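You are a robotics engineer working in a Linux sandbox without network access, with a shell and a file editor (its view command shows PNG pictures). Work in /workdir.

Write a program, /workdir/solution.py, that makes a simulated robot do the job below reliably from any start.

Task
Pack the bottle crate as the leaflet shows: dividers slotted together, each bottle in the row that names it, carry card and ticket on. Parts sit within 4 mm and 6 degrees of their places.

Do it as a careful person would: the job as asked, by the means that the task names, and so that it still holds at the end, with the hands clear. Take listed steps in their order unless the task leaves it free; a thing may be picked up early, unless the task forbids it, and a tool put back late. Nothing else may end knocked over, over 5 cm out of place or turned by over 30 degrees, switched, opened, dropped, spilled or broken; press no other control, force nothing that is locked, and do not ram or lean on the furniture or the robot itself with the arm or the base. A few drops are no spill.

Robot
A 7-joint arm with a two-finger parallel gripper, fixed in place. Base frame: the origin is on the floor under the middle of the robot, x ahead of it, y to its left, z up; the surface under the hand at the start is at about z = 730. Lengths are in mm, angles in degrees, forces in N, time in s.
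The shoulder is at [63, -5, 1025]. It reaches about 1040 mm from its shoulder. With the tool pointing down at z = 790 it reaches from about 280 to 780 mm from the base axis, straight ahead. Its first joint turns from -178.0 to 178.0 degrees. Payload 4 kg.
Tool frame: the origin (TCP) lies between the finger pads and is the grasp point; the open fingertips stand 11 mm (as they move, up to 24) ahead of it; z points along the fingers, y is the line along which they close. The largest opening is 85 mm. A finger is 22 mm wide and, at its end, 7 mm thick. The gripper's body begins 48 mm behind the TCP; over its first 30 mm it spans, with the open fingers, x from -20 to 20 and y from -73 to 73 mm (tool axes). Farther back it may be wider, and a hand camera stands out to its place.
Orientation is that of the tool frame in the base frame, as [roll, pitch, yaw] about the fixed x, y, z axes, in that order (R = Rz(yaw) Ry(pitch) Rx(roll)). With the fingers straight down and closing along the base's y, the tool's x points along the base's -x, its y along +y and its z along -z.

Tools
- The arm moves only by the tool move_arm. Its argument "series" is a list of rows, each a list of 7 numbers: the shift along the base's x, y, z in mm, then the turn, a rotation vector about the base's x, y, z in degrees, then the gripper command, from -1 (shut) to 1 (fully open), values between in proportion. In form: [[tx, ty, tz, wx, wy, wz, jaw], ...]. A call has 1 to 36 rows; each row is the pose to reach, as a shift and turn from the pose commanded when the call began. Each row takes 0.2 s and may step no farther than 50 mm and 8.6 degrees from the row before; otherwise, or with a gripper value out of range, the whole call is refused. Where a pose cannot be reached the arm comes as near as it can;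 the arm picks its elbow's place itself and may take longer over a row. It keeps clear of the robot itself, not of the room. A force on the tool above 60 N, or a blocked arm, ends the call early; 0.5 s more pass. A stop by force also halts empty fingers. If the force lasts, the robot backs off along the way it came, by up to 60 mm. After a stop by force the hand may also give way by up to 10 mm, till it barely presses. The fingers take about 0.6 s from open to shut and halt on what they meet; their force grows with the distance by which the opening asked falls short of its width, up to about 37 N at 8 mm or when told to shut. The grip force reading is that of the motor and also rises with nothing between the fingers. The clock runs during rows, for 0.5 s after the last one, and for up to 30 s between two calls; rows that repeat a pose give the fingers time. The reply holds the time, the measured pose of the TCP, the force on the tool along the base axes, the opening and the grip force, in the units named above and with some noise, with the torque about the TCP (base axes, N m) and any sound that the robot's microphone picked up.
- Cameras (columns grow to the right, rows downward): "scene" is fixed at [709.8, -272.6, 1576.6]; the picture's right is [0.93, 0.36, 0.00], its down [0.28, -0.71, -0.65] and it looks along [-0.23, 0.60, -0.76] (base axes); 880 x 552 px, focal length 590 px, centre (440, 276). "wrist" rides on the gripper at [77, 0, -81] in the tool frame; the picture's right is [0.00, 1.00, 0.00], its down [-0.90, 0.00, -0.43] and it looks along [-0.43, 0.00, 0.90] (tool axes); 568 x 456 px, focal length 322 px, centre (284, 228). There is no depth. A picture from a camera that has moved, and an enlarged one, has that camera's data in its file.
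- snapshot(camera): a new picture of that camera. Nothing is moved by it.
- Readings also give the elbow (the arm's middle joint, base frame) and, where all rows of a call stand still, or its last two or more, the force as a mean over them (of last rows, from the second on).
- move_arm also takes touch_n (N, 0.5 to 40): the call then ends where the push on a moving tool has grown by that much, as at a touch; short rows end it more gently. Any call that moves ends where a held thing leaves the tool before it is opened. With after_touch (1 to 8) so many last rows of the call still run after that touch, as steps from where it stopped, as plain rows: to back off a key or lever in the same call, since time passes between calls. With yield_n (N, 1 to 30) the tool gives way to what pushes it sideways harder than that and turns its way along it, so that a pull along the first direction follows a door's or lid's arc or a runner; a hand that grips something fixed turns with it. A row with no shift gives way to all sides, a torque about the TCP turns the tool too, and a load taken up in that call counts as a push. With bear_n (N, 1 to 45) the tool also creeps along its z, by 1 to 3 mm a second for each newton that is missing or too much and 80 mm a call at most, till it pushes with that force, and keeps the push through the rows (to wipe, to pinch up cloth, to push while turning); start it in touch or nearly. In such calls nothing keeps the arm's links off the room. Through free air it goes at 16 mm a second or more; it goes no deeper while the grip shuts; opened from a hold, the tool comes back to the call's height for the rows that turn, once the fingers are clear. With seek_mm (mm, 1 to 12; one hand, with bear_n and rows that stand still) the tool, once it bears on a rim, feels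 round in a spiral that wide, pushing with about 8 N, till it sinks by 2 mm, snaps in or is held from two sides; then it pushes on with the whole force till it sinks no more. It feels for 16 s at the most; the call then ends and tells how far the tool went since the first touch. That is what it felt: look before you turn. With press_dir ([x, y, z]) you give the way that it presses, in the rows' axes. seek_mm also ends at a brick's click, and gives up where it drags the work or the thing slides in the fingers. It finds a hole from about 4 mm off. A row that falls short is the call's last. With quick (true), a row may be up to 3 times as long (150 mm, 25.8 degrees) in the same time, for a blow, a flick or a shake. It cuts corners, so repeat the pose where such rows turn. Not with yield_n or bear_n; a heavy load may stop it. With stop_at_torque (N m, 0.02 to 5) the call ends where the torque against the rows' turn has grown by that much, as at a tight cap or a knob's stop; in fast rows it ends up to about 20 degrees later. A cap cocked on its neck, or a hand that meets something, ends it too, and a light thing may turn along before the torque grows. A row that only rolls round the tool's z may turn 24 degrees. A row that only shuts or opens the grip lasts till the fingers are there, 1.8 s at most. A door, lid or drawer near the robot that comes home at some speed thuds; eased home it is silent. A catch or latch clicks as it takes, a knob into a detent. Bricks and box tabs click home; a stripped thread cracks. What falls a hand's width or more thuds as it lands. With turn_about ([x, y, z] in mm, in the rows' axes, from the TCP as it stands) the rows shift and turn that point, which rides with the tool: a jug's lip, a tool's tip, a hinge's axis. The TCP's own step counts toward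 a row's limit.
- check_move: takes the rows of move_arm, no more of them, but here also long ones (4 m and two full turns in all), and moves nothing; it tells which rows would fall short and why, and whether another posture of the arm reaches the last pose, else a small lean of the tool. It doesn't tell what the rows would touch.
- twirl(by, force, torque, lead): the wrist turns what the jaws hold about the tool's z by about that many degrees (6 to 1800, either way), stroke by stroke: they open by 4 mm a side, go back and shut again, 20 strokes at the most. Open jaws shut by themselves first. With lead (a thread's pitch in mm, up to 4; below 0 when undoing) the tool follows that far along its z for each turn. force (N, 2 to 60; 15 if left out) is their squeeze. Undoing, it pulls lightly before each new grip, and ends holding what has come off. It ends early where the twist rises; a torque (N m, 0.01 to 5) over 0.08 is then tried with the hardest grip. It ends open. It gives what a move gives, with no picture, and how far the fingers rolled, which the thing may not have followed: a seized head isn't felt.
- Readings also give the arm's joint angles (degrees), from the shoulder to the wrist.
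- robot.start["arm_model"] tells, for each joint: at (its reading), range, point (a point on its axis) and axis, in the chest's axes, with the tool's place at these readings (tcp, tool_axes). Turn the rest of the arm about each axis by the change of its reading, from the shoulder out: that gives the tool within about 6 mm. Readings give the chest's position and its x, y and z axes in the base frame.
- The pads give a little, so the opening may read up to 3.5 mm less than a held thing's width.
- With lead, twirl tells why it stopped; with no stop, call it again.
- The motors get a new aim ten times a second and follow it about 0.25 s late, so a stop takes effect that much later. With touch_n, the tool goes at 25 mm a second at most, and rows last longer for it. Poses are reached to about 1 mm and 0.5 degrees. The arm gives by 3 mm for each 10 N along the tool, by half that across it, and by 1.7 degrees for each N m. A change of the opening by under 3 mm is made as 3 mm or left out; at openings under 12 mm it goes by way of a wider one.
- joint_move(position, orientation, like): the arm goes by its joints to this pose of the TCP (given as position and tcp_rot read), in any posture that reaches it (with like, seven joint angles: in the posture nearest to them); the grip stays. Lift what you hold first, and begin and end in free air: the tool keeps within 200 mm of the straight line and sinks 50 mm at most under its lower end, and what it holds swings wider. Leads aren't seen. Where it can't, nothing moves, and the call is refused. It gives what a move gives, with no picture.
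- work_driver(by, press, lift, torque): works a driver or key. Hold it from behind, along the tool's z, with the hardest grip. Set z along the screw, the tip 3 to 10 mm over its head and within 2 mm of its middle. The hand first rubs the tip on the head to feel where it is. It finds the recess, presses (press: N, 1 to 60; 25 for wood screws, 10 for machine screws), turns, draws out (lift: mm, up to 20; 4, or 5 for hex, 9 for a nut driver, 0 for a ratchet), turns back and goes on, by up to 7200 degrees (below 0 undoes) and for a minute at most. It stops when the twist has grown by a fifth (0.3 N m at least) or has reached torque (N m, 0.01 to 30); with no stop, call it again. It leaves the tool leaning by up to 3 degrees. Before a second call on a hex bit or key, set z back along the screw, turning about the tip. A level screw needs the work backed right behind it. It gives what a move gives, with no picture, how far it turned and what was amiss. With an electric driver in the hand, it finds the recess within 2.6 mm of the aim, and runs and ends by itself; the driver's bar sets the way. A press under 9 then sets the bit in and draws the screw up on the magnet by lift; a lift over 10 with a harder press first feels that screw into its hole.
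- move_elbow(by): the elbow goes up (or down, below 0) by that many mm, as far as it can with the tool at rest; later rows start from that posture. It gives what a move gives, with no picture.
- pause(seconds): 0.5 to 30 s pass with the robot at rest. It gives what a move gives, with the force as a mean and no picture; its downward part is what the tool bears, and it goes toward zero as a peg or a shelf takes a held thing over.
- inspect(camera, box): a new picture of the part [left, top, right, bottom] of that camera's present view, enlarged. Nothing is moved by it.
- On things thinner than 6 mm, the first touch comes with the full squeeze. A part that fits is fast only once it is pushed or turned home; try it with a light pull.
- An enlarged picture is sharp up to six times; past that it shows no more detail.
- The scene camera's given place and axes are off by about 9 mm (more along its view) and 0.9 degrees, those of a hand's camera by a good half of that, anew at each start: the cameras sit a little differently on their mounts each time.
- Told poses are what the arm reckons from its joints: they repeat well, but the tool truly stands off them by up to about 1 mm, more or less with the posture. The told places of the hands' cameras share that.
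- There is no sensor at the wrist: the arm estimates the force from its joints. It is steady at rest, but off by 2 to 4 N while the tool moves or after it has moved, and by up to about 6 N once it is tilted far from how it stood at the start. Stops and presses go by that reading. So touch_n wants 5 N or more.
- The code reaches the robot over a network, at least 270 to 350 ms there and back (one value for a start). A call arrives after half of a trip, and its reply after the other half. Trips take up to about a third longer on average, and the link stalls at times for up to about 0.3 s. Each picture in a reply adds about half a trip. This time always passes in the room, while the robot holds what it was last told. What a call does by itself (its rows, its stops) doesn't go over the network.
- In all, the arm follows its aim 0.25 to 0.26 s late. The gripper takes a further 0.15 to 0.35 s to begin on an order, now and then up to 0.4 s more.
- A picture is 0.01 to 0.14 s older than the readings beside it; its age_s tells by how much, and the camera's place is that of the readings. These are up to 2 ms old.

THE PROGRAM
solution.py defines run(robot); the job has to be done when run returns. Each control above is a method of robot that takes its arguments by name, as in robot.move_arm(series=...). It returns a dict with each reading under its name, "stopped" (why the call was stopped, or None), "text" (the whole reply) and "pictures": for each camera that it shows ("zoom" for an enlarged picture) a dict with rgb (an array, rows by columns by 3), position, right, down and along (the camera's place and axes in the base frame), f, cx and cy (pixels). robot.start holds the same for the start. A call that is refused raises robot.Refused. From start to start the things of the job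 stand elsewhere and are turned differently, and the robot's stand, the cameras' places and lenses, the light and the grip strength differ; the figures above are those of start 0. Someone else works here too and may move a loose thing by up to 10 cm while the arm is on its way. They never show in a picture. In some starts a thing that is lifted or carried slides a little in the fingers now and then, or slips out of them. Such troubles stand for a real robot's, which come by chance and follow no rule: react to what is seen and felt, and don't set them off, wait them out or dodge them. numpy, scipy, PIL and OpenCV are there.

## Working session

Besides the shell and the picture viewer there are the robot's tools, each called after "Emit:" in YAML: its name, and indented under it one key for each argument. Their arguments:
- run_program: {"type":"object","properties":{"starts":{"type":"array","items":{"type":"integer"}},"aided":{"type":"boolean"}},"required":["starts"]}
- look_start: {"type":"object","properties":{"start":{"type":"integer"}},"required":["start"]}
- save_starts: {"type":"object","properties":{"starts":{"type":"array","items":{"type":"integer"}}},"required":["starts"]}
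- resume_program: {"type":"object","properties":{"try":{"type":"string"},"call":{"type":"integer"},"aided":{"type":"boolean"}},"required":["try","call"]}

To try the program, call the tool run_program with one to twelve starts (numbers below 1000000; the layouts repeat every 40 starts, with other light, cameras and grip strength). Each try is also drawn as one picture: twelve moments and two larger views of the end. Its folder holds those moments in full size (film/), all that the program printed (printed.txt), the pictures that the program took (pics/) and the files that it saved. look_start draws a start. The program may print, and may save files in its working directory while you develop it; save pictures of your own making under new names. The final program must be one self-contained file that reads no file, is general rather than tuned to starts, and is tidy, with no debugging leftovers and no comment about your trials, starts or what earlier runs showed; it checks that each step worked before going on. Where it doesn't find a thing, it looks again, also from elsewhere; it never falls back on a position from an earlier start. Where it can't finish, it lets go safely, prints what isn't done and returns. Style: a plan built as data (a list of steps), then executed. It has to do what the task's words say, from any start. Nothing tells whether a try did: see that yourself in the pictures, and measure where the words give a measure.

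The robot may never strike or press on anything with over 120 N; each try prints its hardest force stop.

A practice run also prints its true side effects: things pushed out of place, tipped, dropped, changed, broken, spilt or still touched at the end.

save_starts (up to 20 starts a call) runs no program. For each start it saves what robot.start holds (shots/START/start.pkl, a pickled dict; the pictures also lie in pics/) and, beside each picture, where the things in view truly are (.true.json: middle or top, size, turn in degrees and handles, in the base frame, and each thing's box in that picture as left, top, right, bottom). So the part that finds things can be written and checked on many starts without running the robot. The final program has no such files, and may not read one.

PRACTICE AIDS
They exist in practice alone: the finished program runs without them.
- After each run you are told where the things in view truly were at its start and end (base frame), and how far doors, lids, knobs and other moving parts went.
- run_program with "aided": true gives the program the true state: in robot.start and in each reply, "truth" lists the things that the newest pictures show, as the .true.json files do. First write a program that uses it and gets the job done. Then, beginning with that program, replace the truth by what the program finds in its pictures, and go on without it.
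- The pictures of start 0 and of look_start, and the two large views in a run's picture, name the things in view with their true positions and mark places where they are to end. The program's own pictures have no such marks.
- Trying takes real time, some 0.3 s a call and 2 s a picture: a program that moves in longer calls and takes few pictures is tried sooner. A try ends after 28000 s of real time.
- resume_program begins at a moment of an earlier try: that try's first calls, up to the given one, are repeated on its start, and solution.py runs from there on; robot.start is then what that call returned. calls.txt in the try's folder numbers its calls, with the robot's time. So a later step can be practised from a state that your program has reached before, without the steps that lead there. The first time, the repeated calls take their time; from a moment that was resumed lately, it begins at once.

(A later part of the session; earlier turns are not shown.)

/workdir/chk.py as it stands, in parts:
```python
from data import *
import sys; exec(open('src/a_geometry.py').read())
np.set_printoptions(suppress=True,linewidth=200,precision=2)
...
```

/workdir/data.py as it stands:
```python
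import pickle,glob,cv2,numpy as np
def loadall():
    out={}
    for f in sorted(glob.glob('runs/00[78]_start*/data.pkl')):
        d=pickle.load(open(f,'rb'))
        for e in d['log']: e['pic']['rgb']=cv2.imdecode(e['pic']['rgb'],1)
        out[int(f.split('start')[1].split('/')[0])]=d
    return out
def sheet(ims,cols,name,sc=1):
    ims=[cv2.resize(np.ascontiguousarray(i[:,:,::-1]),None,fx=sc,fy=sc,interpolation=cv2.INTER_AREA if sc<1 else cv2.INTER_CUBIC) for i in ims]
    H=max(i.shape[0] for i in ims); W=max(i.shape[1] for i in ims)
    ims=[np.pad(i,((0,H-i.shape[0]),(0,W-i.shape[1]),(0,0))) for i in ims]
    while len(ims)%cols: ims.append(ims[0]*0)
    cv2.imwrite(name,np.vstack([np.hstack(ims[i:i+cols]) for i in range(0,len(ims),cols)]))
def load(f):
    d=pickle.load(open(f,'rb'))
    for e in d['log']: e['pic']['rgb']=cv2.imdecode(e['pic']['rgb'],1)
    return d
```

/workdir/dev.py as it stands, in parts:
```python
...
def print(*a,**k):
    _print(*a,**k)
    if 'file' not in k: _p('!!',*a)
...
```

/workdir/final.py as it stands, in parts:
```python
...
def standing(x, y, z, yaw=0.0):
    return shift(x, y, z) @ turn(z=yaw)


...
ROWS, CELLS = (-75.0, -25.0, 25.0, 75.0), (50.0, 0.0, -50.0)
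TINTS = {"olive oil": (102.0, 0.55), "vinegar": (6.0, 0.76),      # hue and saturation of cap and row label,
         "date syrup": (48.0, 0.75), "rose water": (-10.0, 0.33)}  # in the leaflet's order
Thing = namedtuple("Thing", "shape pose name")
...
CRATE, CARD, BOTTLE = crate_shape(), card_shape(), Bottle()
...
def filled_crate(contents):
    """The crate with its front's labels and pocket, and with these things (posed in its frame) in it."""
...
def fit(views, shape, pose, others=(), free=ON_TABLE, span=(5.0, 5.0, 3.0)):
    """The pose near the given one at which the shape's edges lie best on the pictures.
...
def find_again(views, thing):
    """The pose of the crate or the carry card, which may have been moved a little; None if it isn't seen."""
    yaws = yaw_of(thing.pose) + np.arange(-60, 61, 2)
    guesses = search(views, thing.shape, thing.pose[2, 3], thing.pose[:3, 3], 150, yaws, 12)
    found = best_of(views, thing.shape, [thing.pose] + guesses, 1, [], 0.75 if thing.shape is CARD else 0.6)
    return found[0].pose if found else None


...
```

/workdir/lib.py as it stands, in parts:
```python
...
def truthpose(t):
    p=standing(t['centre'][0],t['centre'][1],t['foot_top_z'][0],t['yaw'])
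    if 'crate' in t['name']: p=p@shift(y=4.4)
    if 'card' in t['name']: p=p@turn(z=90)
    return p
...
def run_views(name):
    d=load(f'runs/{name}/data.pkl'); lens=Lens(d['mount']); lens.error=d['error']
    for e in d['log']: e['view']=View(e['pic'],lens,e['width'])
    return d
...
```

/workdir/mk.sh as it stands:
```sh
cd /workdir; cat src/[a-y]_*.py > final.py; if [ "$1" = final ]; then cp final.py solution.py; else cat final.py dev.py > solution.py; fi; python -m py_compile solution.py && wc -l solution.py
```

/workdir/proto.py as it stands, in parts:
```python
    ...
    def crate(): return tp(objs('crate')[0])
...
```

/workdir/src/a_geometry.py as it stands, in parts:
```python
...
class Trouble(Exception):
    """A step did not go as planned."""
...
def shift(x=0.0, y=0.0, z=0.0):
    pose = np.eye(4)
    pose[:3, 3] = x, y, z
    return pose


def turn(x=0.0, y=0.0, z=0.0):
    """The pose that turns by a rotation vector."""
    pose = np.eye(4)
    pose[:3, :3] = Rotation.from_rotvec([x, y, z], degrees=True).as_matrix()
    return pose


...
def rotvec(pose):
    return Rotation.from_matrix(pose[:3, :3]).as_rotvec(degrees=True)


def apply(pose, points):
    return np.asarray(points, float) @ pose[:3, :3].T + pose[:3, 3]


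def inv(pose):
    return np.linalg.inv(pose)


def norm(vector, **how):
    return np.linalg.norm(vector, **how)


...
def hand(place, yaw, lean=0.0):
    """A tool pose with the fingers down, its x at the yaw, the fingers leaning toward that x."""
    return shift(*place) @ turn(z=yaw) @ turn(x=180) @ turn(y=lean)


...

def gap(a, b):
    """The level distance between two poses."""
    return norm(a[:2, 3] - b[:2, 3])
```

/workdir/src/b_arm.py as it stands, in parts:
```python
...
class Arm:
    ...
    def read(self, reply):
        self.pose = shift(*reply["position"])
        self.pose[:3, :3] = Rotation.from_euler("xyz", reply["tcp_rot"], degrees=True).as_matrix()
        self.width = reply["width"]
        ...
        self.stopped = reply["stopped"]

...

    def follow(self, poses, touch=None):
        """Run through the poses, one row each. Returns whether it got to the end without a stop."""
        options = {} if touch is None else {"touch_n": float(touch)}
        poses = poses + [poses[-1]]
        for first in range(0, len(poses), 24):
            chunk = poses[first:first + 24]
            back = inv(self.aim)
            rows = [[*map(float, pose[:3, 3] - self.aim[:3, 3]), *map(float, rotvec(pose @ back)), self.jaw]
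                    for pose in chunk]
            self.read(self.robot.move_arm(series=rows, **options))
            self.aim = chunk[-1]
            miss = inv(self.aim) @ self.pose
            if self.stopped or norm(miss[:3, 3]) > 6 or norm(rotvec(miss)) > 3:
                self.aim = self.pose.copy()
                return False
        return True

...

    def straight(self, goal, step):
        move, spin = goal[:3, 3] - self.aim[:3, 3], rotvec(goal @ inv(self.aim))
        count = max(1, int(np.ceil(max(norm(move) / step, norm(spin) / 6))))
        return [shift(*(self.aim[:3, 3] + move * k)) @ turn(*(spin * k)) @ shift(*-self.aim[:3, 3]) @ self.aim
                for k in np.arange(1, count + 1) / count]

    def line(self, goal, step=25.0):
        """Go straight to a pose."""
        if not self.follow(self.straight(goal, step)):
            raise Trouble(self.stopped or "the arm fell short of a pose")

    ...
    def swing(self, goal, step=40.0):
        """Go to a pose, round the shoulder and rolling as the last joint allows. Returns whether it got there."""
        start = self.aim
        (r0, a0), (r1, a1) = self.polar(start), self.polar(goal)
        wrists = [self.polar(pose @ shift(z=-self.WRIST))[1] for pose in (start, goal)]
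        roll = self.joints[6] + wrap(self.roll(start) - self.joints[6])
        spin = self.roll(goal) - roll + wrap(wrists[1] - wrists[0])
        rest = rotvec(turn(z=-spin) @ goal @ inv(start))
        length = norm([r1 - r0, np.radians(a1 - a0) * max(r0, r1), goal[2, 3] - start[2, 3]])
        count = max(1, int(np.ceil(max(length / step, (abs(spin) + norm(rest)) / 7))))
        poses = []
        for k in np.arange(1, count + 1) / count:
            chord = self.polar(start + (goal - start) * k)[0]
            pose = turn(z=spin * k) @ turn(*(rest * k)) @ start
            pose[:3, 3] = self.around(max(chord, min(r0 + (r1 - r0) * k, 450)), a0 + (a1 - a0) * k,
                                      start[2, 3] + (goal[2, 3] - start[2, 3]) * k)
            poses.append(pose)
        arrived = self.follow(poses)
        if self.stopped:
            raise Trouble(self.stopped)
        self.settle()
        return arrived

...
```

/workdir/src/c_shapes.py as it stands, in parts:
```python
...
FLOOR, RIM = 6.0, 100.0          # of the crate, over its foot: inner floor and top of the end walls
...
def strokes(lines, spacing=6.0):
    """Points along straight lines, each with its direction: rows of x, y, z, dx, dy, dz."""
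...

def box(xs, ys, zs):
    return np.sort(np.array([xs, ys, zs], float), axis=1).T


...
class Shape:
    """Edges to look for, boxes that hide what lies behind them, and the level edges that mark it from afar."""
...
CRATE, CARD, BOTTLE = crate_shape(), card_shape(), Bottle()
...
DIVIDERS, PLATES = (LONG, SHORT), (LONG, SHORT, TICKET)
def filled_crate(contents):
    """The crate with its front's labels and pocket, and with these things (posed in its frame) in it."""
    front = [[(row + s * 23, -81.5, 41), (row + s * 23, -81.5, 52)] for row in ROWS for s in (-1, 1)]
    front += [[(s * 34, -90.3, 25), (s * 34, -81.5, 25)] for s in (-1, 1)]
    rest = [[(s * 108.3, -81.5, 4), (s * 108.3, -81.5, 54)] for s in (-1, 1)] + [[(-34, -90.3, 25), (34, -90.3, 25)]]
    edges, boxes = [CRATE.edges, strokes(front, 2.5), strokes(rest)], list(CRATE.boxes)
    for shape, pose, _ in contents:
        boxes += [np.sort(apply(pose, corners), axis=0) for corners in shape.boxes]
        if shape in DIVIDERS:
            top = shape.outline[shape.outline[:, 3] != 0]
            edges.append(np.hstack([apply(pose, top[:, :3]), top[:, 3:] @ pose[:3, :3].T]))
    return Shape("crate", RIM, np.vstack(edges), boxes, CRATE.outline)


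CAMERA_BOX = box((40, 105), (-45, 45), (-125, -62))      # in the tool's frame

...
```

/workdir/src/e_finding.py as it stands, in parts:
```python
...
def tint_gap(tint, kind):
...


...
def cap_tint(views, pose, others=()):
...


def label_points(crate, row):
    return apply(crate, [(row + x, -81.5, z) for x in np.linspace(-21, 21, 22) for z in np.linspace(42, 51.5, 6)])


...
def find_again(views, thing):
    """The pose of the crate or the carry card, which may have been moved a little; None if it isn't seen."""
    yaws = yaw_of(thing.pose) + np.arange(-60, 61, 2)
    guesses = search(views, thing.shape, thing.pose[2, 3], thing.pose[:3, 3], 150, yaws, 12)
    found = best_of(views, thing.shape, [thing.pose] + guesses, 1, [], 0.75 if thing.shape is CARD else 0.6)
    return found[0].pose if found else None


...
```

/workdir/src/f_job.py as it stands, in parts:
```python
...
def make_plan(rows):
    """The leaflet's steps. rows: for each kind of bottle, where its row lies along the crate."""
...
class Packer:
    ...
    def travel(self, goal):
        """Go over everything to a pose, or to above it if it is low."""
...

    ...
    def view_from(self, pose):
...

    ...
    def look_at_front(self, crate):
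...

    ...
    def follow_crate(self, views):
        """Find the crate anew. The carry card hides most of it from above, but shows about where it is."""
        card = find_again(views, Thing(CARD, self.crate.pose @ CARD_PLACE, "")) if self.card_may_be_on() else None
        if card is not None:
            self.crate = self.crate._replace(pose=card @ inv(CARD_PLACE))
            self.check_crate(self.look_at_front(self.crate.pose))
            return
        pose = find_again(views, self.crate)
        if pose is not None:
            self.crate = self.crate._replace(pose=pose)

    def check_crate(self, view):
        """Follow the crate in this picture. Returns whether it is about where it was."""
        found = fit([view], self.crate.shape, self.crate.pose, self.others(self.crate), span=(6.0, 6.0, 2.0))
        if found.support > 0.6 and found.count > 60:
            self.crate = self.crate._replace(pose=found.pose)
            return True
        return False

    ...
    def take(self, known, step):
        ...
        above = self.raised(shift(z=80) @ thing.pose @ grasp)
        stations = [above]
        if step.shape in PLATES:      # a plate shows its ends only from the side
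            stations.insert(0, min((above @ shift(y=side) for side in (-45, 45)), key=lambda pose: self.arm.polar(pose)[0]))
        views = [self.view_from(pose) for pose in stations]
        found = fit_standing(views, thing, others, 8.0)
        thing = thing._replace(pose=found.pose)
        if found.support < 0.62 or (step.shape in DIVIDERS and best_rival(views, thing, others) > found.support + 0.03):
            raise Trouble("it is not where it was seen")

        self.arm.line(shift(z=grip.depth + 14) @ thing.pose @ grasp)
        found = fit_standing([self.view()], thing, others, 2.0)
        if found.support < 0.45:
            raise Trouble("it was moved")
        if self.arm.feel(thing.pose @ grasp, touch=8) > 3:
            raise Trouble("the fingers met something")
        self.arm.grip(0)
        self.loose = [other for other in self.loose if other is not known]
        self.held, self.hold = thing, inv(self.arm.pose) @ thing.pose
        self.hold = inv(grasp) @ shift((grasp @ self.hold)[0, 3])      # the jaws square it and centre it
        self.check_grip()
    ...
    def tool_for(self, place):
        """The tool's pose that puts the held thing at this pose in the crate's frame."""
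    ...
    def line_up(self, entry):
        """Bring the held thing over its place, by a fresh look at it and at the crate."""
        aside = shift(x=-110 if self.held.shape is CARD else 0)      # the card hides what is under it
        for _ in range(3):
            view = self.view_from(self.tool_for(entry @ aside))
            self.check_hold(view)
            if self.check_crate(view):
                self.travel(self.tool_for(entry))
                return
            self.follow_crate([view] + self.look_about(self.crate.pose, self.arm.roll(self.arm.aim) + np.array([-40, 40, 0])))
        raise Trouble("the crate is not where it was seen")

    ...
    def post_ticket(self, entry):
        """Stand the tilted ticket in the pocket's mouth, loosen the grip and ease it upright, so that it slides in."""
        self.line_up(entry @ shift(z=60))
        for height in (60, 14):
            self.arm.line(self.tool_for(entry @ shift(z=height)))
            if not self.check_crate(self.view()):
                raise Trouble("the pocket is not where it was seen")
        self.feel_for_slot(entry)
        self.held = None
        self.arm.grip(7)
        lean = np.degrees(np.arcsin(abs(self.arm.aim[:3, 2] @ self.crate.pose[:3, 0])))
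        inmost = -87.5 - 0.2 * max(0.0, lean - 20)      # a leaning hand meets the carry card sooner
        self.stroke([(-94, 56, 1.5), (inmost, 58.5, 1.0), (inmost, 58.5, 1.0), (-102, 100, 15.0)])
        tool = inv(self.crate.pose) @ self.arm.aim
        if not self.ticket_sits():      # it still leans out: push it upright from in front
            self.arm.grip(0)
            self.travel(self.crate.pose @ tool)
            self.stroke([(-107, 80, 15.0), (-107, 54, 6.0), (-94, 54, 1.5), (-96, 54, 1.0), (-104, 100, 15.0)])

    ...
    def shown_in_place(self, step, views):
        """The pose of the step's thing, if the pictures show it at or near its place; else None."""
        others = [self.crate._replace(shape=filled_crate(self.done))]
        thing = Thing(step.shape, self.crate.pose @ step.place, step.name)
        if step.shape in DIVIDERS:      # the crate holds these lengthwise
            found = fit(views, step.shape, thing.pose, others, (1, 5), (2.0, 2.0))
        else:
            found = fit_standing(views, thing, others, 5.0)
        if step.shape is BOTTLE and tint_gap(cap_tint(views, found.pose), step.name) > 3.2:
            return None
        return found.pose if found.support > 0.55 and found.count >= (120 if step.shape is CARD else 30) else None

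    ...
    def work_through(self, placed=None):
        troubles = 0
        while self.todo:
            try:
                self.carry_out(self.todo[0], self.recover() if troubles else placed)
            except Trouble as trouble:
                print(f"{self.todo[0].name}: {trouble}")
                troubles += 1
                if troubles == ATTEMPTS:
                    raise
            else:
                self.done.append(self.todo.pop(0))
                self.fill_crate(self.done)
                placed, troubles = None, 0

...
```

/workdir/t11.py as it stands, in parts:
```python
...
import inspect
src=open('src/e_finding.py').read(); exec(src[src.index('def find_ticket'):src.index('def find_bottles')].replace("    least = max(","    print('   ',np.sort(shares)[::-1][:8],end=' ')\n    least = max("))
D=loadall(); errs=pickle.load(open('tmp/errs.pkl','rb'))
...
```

Emit:
resume_program:
  try: "014_start14"
  call: 352
  aided: true

```text
start 14: the program ran to its end; ended at 847 s after 71 calls; force stops 0; side effects: none; picture: runs/018_start14/film.png
truly, at the start (base frame, mm): bottle crate middle [441.0, 57.0, 780.0], turned -80.0 degrees; short divider middle [286.0, 401.0, 767.0], turned -92.0 degrees; short divider middle [320.0, 400.0, 767.0], turned -92.0 degrees; short divider middle [354.0, 399.0, 767.0], turned -92.0 degrees; long divider middle [386.0, 352.0, 767.0], turned -92.0 degrees; long divider middle [420.0, 351.0, 767.0], turned -92.0 degrees; carry card middle [526.0, 347.0, 765.0], turned -92.0 degrees; round ticket middle [314.0, 260.0, 756.0], turned -92.0 degrees; small olive oil bottle middle [485.0, -265.0, 792.0], turned 169.0 degrees; small olive oil bottle middle [325.0, -350.0, 792.0],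 turned -16.0 degrees; small olive oil bottle middle [565.0, -180.0, 792.0], turned -117.0 degrees; small vinegar bottle middle [405.0, -265.0, 792.0], turned 58.0 degrees; small vinegar bottle middle [325.0, -180.0, 792.0], turned -90.0 degrees; small vinegar bottle middle [565.0, -350.0, 792.0], turned -43.0 degrees; small date syrup bottle middle [405.0, -350.0, 792.0], turned 95.0 degrees; small date syrup bottle middle [485.0, -350.0, 792.0], turned -154.0 degrees
truly, at the end (base frame, mm): bottle crate middle [442.0, 57.0, 780.0], turned -80.0 degrees; short divider middle [438.0, 108.0, 769.0], turned -169.0 degrees; short divider middle [455.0, 9.0, 769.0], turned -170.0 degrees; long divider middle [471.0, 63.0, 769.0], turned -80.0 degrees; carry card middle [446.0, 59.0, 861.0], turned -80.0 degrees; round ticket middle [361.0, 43.0, 756.0], turned -80.0 degrees; small olive oil bottle middle [433.0, 132.0, 794.0], turned -91.0 degrees; small olive oil bottle middle [484.0, 140.0, 794.0], turned 84.0 degrees; small olive oil bottle middle [385.0, 122.0, 794.0], turned -17.0 degrees; small vinegar bottle middle [443.0, 82.0, 794.0], turned 158.0 degrees; small vinegar bottle middle [492.0, 90.0, 794.0], turned 10.0 degrees; small vinegar bottle middle [393.0, 73.0, 794.0], turned 57.0 degrees; small date syrup bottle middle [501.0, 42.0, 794.0], turned 135.0 degrees; small date syrup bottle middle [451.0, 34.0, 794.0], turned -114.0 degrees; small date syrup bottle middle [402.0, 26.0, 794.0], turned -55.0 degrees; small rose water bottle middle [459.0, -15.0, 794.0], turned 46.0 degrees
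card [ 2.15225015 -0.05330092]
forced reseat
card [1.53071203 0.31858135]
card [-0.81754092  0.6355211 ]
```

```bash
cd /workdir && grep -v "stop:" runs/018_start14/log.txt | cut -c1-150; python ev.py 018
```

```text
[2 722s] ticket lean 30 strain 0 joints [-12.  21. -27. 106.  11.  56. -10.]
[6 728s]    take ticket sup 0.93 e 0.95 n 67 d [ 0.  -0.8  0. ] [ 0.   0.  -0.2] truth[-0.   0.8  0. ] yaw 0.2 tilt 0
[8 731s]    take ticket sup 0.98 e 1.00 n 41 d [-0.1  0.1  0. ] [ 0.   0.  -0.2] truth[0.  0.7 0. ] yaw 0.4 tilt 0
[9 734s]    feel short 0.3 [4.  1.2 0.6] 20.9
[15 743s]    check_crate crate sup 0.93 e 0.97 n 80 d [-0.6  1.3  0. ] [0.  0.  0.8] truth[ 1.1 -2.4  0. ] yaw -0.7 tilt 0
[18 747s]    check_crate crate sup 0.95 e 1.00 n 73 d [ 1.2 -1.5  0. ] [ 0.   0.  -0.7] truth[-0.  -0.9  0. ] yaw -0.1 tilt 0
[20 749s]    check_crate crate sup 0.93 e 1.00 n 81 d [ 0.4 -0.2  0. ] [ 0.   0.  -0.1] truth[-0.4 -0.7  0. ] yaw 0.0 tilt 0
[22 753s]    feel short 4.4 [3.9 0.6 1.6] 1.9
[29 766s]    TEXT 8] width: 7.2 grasp_force: 0.1 joint angles: [-109.0, 26.2, -106.5, 145.2, 16.1, 19.5, 66.1] elbow: [-11.8, -166.0, 1404.9] out of r
[33 778s]    check_crate crate sup 0.93 e 0.88 n 152 d [-0.7  0.7  0. ] [ 0.  0. -0.] truth[ 0.4 -0.5  0. ] yaw 0.1 tilt 0
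[33 778s]    blue 0.85
[33 778s]    blue 0.0
[35 780s]    check_crate crate sup 0.92 e 0.88 n 152 d [-0.  0.  0.] [ 0.  0. -0.] truth[ 0.4 -0.5  0. ] yaw 0.1 tilt 0
[35 780s]    blue 0.84
[35 780s]    blue 0.0
[36 780s]    shown_in_place carry card sup 0.93 e 0.89 n 57 d [1.7 0.3 0. ] [0.  0.  0.6] truth[-0.3  0.3  0. ] yaw 0.5 tilt 0
[45 800s]    check_crate crate sup 0.96 e 0.82 n 151 d [-0.1 -2.1  0. ] [ 0.   0.  -0.3] truth[0.5 0.1 0. ] yaw -0.2 tilt 0
[45 800s]    shown_in_place carry card sup 1.00 e 0.99 n 539 d [ 2.2 -0.1  0. ] [0.  0.  0.3] truth[-0.2  0.4  0. ] yaw 0.5 tilt 0
[45 800s] !! card [ 2.2 -0.1]
[45 800s] !! forced reseat
[46 800s]    shown_in_place carry card sup 0.90 e 0.85 n 61 d [ 1.9 -0.1  0. ] [0.  0.  0.3] truth[0.1 0.5 0. ] yaw 0.5 tilt 0
[55 820s]    check_crate crate sup 0.91 e 0.82 n 151 d [ 0.3 -1.5  0. ] [ 0.   0.  -0.6] truth[ 0.1 -0.4  0. ] yaw 0.1 tilt 0
[55 820s]    shown_in_place carry card sup 1.00 e 1.00 n 532 d [1.5 0.3 0. ] [0.  0.  0.6] truth[-0.1  0.6  0. ] yaw 0.5 tilt 0
[55 820s] !! card [1.5 0.3]
[55 820s] carry card lean 0 strain 0 joints [-15.  -3. -20. 133.  -2.  50. -84.]
[57 824s]    take carry card sup 1.00 e 1.00 n 172 d [0.1 0.3 0. ] [0. 0. 0.] truth[-0.2  0.2  0. ] yaw 0.5 tilt 0
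[59 826s]    take carry card sup 0.99 e 1.00 n 160 d [-0.1 -0.1  0. ] [0. 0. 0.] truth[-0.1  0.3  0. ] yaw 0.5 tilt 0
[60 829s]    feel short -0.1 [ 2.1 -0.2  0.5] 23.9
[62 831s]    see_hold carry card sup 0.83 e 0.92 n 166 d [-0.9  0.4 -0. ] [-0. -0. -0.] truth[-0.   0.1 -0.1] yaw -0.3 tilt 0
[66 836s]    see_hold carry card sup 0.97 e 0.98 n 166 d [ 0.  -0.   0.1] [-0.  0.  0.] truth[-0.4  0.2 -0.3] yaw 0.2 tilt 0
[66 836s]    check_crate crate sup 0.94 e 0.87 n 170 d [-0.4  0.2  0. ] [0. 0. 0.] truth[ 0.5 -0.6  0. ] yaw 0.1 tilt 0
[68 843s]    feel short 2.0 [ 0.  -0.2  9.8] 6.1
[71 847s]    shown_in_place carry card sup 0.99 e 0.95 n 147 d [-0.8  0.6  0. ] [ 0.   0.  -0.1] truth[0.1 0.2 0. ] yaw 0.1 tilt 0
[71 847s] !! card [-0.8  0.6]
[71 847s] end cpu 3 lowest elbow 1283.1
018_start14 18 worst b22:-1.4,0.8,0 b00:0.6,1.4,0 b02:1.1,0.8,0 b10:1.2,0.6,0 tilt 0 yaw 1.0 rows True card [[-0.1, 0.7], [-0.9, 1.9], [-1.3, -0.1]]
```

```bash
cd /workdir && python - <<'E'
p='src/b_arm.py'; s=open(p).read()
def rep(a,b,n=1):
    global s
    assert s.count(a)>=1,a
    s=s.replace(a,b)
a=s.index("    def straight("); b=s.index("    def line(")
s=s[:a]+s[b:]
rep("self.straight(goal, step)","straight(self.aim, goal, step)")
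rep('''        arrived = self.follow(poses)
''','''        lift = shift(z=max(map(self.too_low, poses)))
        if lift[2, 3] > 3:
            poses = straight(start, lift @ start, step) + [lift @ pose for pose in poses] + straight(lift @ goal, goal, step)
        arrived = self.follow(poses)
''')
rep('''    def follow(self''','''    def too_low(self, pose):
        """How much higher the tool has to be for its wrist to keep clear of the shoulder."""
        x, y, z = apply(pose, [0, 0, -self.WRIST]) - self.shoulder
        room = self.REACH[0] ** 2 - x ** 2 - y ** 2
        return max(0.0, np.sqrt(room) - z) if room > 0 else 0.0

    def follow(self''')
open(p,'w').write(s)
p='src/a_geometry.py'; s=open(p).read()
rep('''def gap(a, b):''','''def straight(start, goal, step):
    """Poses along the straight way from the start to the goal, at most so many mm and 6 degrees apart."""
    place, move, spin = start[:3, 3], goal[:3, 3] - start[:3, 3], rotvec(goal @ inv(start))
    count = max(1, int(np.ceil(max(norm(move) / step, norm(spin) / 6))))
    return [shift(*(place + move * k)) @ turn(*(spin * k)) @ shift(*-place) @ start for k in np.arange(1, count + 1) / count]


def gap(a, b):''')
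open(p,'w').write(s)
p='src/e_finding.py'; s=open(p).read()
rep('''def label_points(''','''def kind_of_bottle(views, pose, others=()):
    tint = cap_tint(views, pose, others)
    kind = min(TINTS, key=lambda kind: tint_gap(tint, kind))
    return kind if tint_gap(tint, kind) < 3.2 else None


def label_points(''')
open(p,'w').write(s)
p='src/f_job.py'; s=open(p).read()
rep("tint_gap(cap_tint(views, found.pose), step.name) > 3.2","kind_of_bottle(views, found.pose) != step.name")
rep('''            raise Trouble("it is not where it was seen")

        self.arm.line(shift(z=grip''','''            raise Trouble("it is not where it was seen")
        if step.shape is BOTTLE and kind_of_bottle(views, thing.pose) != step.name:
            raise Trouble("another bottle stands in its place")

        self.arm.line(shift(z=grip''')
open(p,'w').write(s)
E
grep -h "check_crate" runs/01[34]*/log.txt | awk '$6>0.6{print $6,$8,$10}' | sort -k2 -n | head -8 | tr '\n' ';'; echo; grep -h "check_crate" runs/01[34]*/log.txt | awk '$10>0{print $6,$8,$10}' | sort -k1 -n | head -12 | tr '\n' ';'; echo
cat > t15.py <<'E'
from lib import *
rng=np.random.default_rng(0); plan=make_plan(dict(zip(TINTS,ROWS))); R=[]
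for r in ('014_start6','014_start8','014_start10'):
    d=run_views(r); L=[e for e in d['log'] if e['tag']=='start/line_up'][:18]
    for k,e in enumerate(L):
        cr=truthpose([t for t in e['truth'] if 'crate' in t['name']][0]); sh=filled_crate(plan[:k]); v=e['view']
        held=Thing(plan[k].shape,v.tool@inv(hand((0,0,plan[k].shape.height-20),0)@shift(z=-24)),'')
        f=fit([v],sh,cr,[held],span=(6,6,2)); row=[(f.support,f.ends)]
        for dx,dy in ((25,0),(50,0),(-15,0),(0,50),(0,-25),(0,9),(0,-12),(10,0),(50,50),(100,0)):
            g=fit([v],sh,cr@shift(dx,dy),[held],span=(6,6,2)); row.append((g.support,g.ends) if gap(g.pose,f.pose)>2 else (0,0))
        R.append(row)
R=np.array(R); print('true min',R[:,0].min(0)); print('false sup max',R[:,1:,0].max(0)); print('false ends max',R[:,1:,1].max(0)); print('pass now',(R[:,1:,0]>.6).mean(0)); print('pass with ends',((R[:,1:,0]>.6)&(R[:,1:,1]>.55)).mean(0))
E
python t15.py
```

```text
0.77 0.41 499;0.75 0.50 289;0.77 0.50 176;0.86 0.52 344;0.84 0.57 365;0.84 0.57 378;0.86 0.57 302;0.77 0.59 293;
0.27 0.21 256;0.42 0.27 228;0.46 0.25 248;0.49 0.40 307;0.52 0.38 229;0.63 0.65 149;0.65 0.70 243;0.67 0.70 150;0.67 0.70 287;0.67 0.78 150;0.69 0.63 233;0.69 0.83 98;
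true min [0.8  0.52]
false sup max [0.66 0.81 0.73 0.96 0.76 0.89 0.92 0.83 0.63 0.78]
false ends max [1.   1.   1.   0.95 0.73 1.   1.   1.   0.52 0.78]
pass now [0.19 0.48 0.39 0.13 0.04 0.43 0.26 0.67 0.02 0.22]
pass with ends [0.04 0.06 0.19 0.13 0.02 0.2  0.11 0.35 0.   0.09]
```

```bash
cd /workdir && cat > t15.py <<'E'
from lib import *
rng=np.random.default_rng(0); plan=make_plan(dict(zip(TINTS,ROWS))); R=[]; W=[]
for r in ('014_start6','014_start8','014_start10'):
    d=run_views(r); L=[e for e in d['log'] if e['tag']=='start/line_up'][:18]
    for k,e in enumerate(L):
        cr=truthpose([t for t in e['truth'] if 'crate' in t['name']][0]); sh=filled_crate(plan[:k]); v=e['view']
        held=Thing(plan[k].shape,v.tool@inv(hand((0,0,plan[k].shape.height-20),0)@shift(z=-24)),'')
        f=fit([v],sh,cr,[held],span=(6,6,2))
        for _ in range(12):
            a=rng.uniform(0,6.3); m=rng.uniform(15,100); p=cr@shift(m*np.cos(a),m*np.sin(a))
            g=fit([v],sh,p,[held],span=(6,6,2)); R.append((g.support,g.ends,g.count,gap(g.pose,p)))
        if k%3==0:
            t0=time.time(); q=find_again([v],Thing(sh,p,'')); W.append((k,round(time.time()-t0,1),None if q is None else round(gap(q,f.pose),1)))
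R=np.array(R); ok=(R[:,0]>.6)&(R[:,2]>60); print(len(R),ok.mean(),(ok&(R[:,3]<3)).mean(),(ok&(R[:,3]<3)&(R[:,1]>.45)).mean()); print(W)
E
python t15.py
```

```text
648 0.044753086419753084 0.004629629629629629 0.0015432098765432098
[(0, 0.4, np.float64(0.0)), (3, 0.5, np.float64(0.0)), (6, 0.6, np.float64(0.0)), (9, 0.5, np.float64(0.0)), (12, 0.6, np.float64(0.0)), (15, 0.5, None), (0, 0.4, np.float64(0.0)), (3, 0.5, np.float64(0.0)), (6, 0.5, np.float64(0.1)), (9, 0.5, np.float64(0.0)), (12, 0.5, np.float64(0.0)), (15, 0.5, np.float64(0.0)), (0, 0.4, np.float64(0.0)), (3, 0.5, np.float64(0.0)), (6, 0.6, np.float64(0.0)), (9, 0.6, np.float64(0.0)), (12, 0.6, None), (15, 0.5, None)]
```

```bash
cd /workdir && python - <<'E'
p='src/c_shapes.py'; s=open(p).read()
def rep(a,b,n=1):
    global s
    assert s.count(a)>=1,a
    s=s.replace(a,b)
a=s.index("    edges, boxes = [CRATE.edges"); b=s.index("CAMERA_BOX")
s=s[:a]+'''    edges, boxes, outline = [CRATE.edges, strokes(front, 2.5), strokes(rest)], list(CRATE.boxes), [CRATE.outline]
    for shape, pose, _ in contents:
        boxes += [np.sort(apply(pose, corners), axis=0) for corners in shape.boxes]
        if shape in DIVIDERS:
            edges.append(carried(pose, shape.outline[shape.outline[:, 3] != 0]))
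        elif shape is BOTTLE:
            outline.append(carried(pose, BOTTLE.top[::3]))
    return Shape("crate", RIM, np.vstack(edges), boxes, np.vstack(outline))


'''+s[b:]
rep('''def box(xs''','''def carried(pose, edges):
    return np.hstack([apply(pose, edges[:, :3]), edges[:, 3:] @ pose[:3, :3].T])


def box(xs''')
open(p,'w').write(s)
p='src/f_job.py'; s=open(p).read()
rep('''    def check_crate(self, view):
        """Follow the crate in this picture. Returns whether it is about where it was."""''','''    def check_crate(self, view, leeway=3.0):
        """Follow the crate in this picture. Returns whether it is about where it was."""''')
rep("if found.support > 0.6 and found.count > 60:","if found.support > 0.6 and found.count > 60 and gap(found.pose, self.crate.pose) < leeway:")
rep("            self.check_crate(self.look_at_front(self.crate.pose))\n","            self.check_crate(self.look_at_front(self.crate.pose), leeway=6.0)\n")
rep('''            if not self.check_crate(self.view()):
                raise Trouble("the pocket''','''            if not self.check_crate(self.view(), leeway=5.0):
                raise Trouble("the pocket''')
rep('''            if self.check_crate(view):
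                self.travel(self.tool_for(entry))''','''            if self.check_crate(view, leeway=3.0 + 1.5 * attempt):
                self.travel(self.tool_for(entry))''')
rep('''        for _ in range(3):
            view = self.view_from(self.tool_for(entry @ aside))''','''        for attempt in range(3):
            view = self.view_from(self.tool_for(entry @ aside))''')
rep("    except Trouble as trouble:\n        print(f\"Giving","    except (Trouble, robot.Refused) as trouble:\n        print(f\"Giving")
rep("            except Trouble as trouble:\n                print(f\"{self","            except (Trouble, self.robot.Refused) as trouble:\n                print(f\"{self")
open(p,'w').write(s)
E
cat > t16.py <<'E'
from lib import *
rng=np.random.default_rng(0); plan=make_plan(dict(zip(TINTS,ROWS)))
for r,k in (('013_start1',15),('014_start9',None),('013_start4',9),('013_start7',12)):
    d=run_views(r); L=d['log']
    i=[j for j,e in enumerate(L) if 'survey' in e['tag']][7]
    if k is None: k=sum(1 for e in L[:i] if e['tag'].endswith('line_up'))
    sv=[e['view'] for e in L[i:i+7]]; la=[e['view'] for e in L[i+7:i+12] if 'look_about' in e['tag']]
    sh=filled_crate(plan[:k]); cr=d['crate']; out=[]
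    for _ in range(5):
        a=rng.uniform(0,6.3); m=rng.uniform(15,100); p=cr@standing(m*np.cos(a),m*np.sin(a),0,rng.uniform(-20,20))
        for vs in (sv,la,la[:1]):
            q=find_again(vs,Thing(sh,p,'')); out.append(None if q is None else round(float(gap(q,cr)),1))
    print(r,k,len(la),out,[round(fit(vs,sh,cr).support,2) for vs in (sv,la)])
E
python t16.py; python t15.py | tail -1 | sed 's/np.float64//g'; sh mk.sh
```

```text
013_start1 15 3 [0.2, 0.1, 0.2, 0.2, 0.1, 0.2, 0.3, 0.1, 0.2, 0.2, 0.1, 0.2, 0.3, 0.1, 0.2] [0.73, 0.8]
014_start9 15 3 [0.3, 0.2, 0.1, 0.3, 0.2, 0.1, 0.3, 0.2, 0.1, 0.3, 0.2, 0.1, 0.3, 0.2, 0.1] [0.89, 0.91]
013_start4 9 3 [0.7, 0.6, 0.5, 0.7, 0.6, 0.5, 0.7, 0.6, 0.5, 0.7, 0.6, 0.5, 0.7, 0.6, 0.5] [0.87, 0.85]
013_start7 12 3 [0.1, 0.3, 0.5, 0.1, 0.3, 0.5, 0.1, 0.3, 0.5, 0.1, 0.3, 0.5, 0.1, 0.3, 0.5] [0.82, 0.83]
[(0, 0.4, (0.0)), (3, 0.5, (0.0)), (6, 0.5, (0.0)), (9, 0.6, (0.0)), (12, 0.6, (0.0)), (15, 0.5, None), (0, 0.4, (0.0)), (3, 0.5, (0.0)), (6, 0.5, (0.1)), (9, 0.5, (0.0)), (12, 0.6, (0.0)), (15, 0.6, (0.0)), (0, 0.4, (0.0)), (3, 0.5, (0.0)), (6, 0.6, (0.0)), (9, 0.6, (0.0)), (12, 0.7, (0.0)), (15, 0.7, (0.0))]
1353 solution.py
```

```bash
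cd /workdir && python - <<'E'
p='src/f_job.py'; s=open(p).read()
def rep(a,b,n=1):
    global s
    assert s.count(a)>=1,a
    s=s.replace(a,b)
rep('''    def check_crate(self, view, leeway=3.0):
        """Follow the crate in this picture. Returns whether it is about where it was."""
''','''    def check_crate(self, view, just_seen=False):
        """Follow the crate in this picture. Returns whether it is about where it was."""
        least, leeway = (0.5, 6.0) if just_seen else (0.6, 3.0)
''')
rep("found.support > 0.6 and found.count > 60 and gap","found.support > least and found.count > 45 and gap")
rep("leeway=6.0)","just_seen=True)"); rep("leeway=5.0)","just_seen=True)"); rep("leeway=3.0 + 1.5 * attempt","just_seen=attempt > 0")
open(p,'w').write(s)
p='src/e_finding.py'; s=open(p).read()
rep("0.75 if thing.shape is CARD else 0.6)","0.75 if thing.shape is CARD else 0.52)")
open(p,'w').write(s)
E
sh mk.sh
```

```text
1354 solution.py
```

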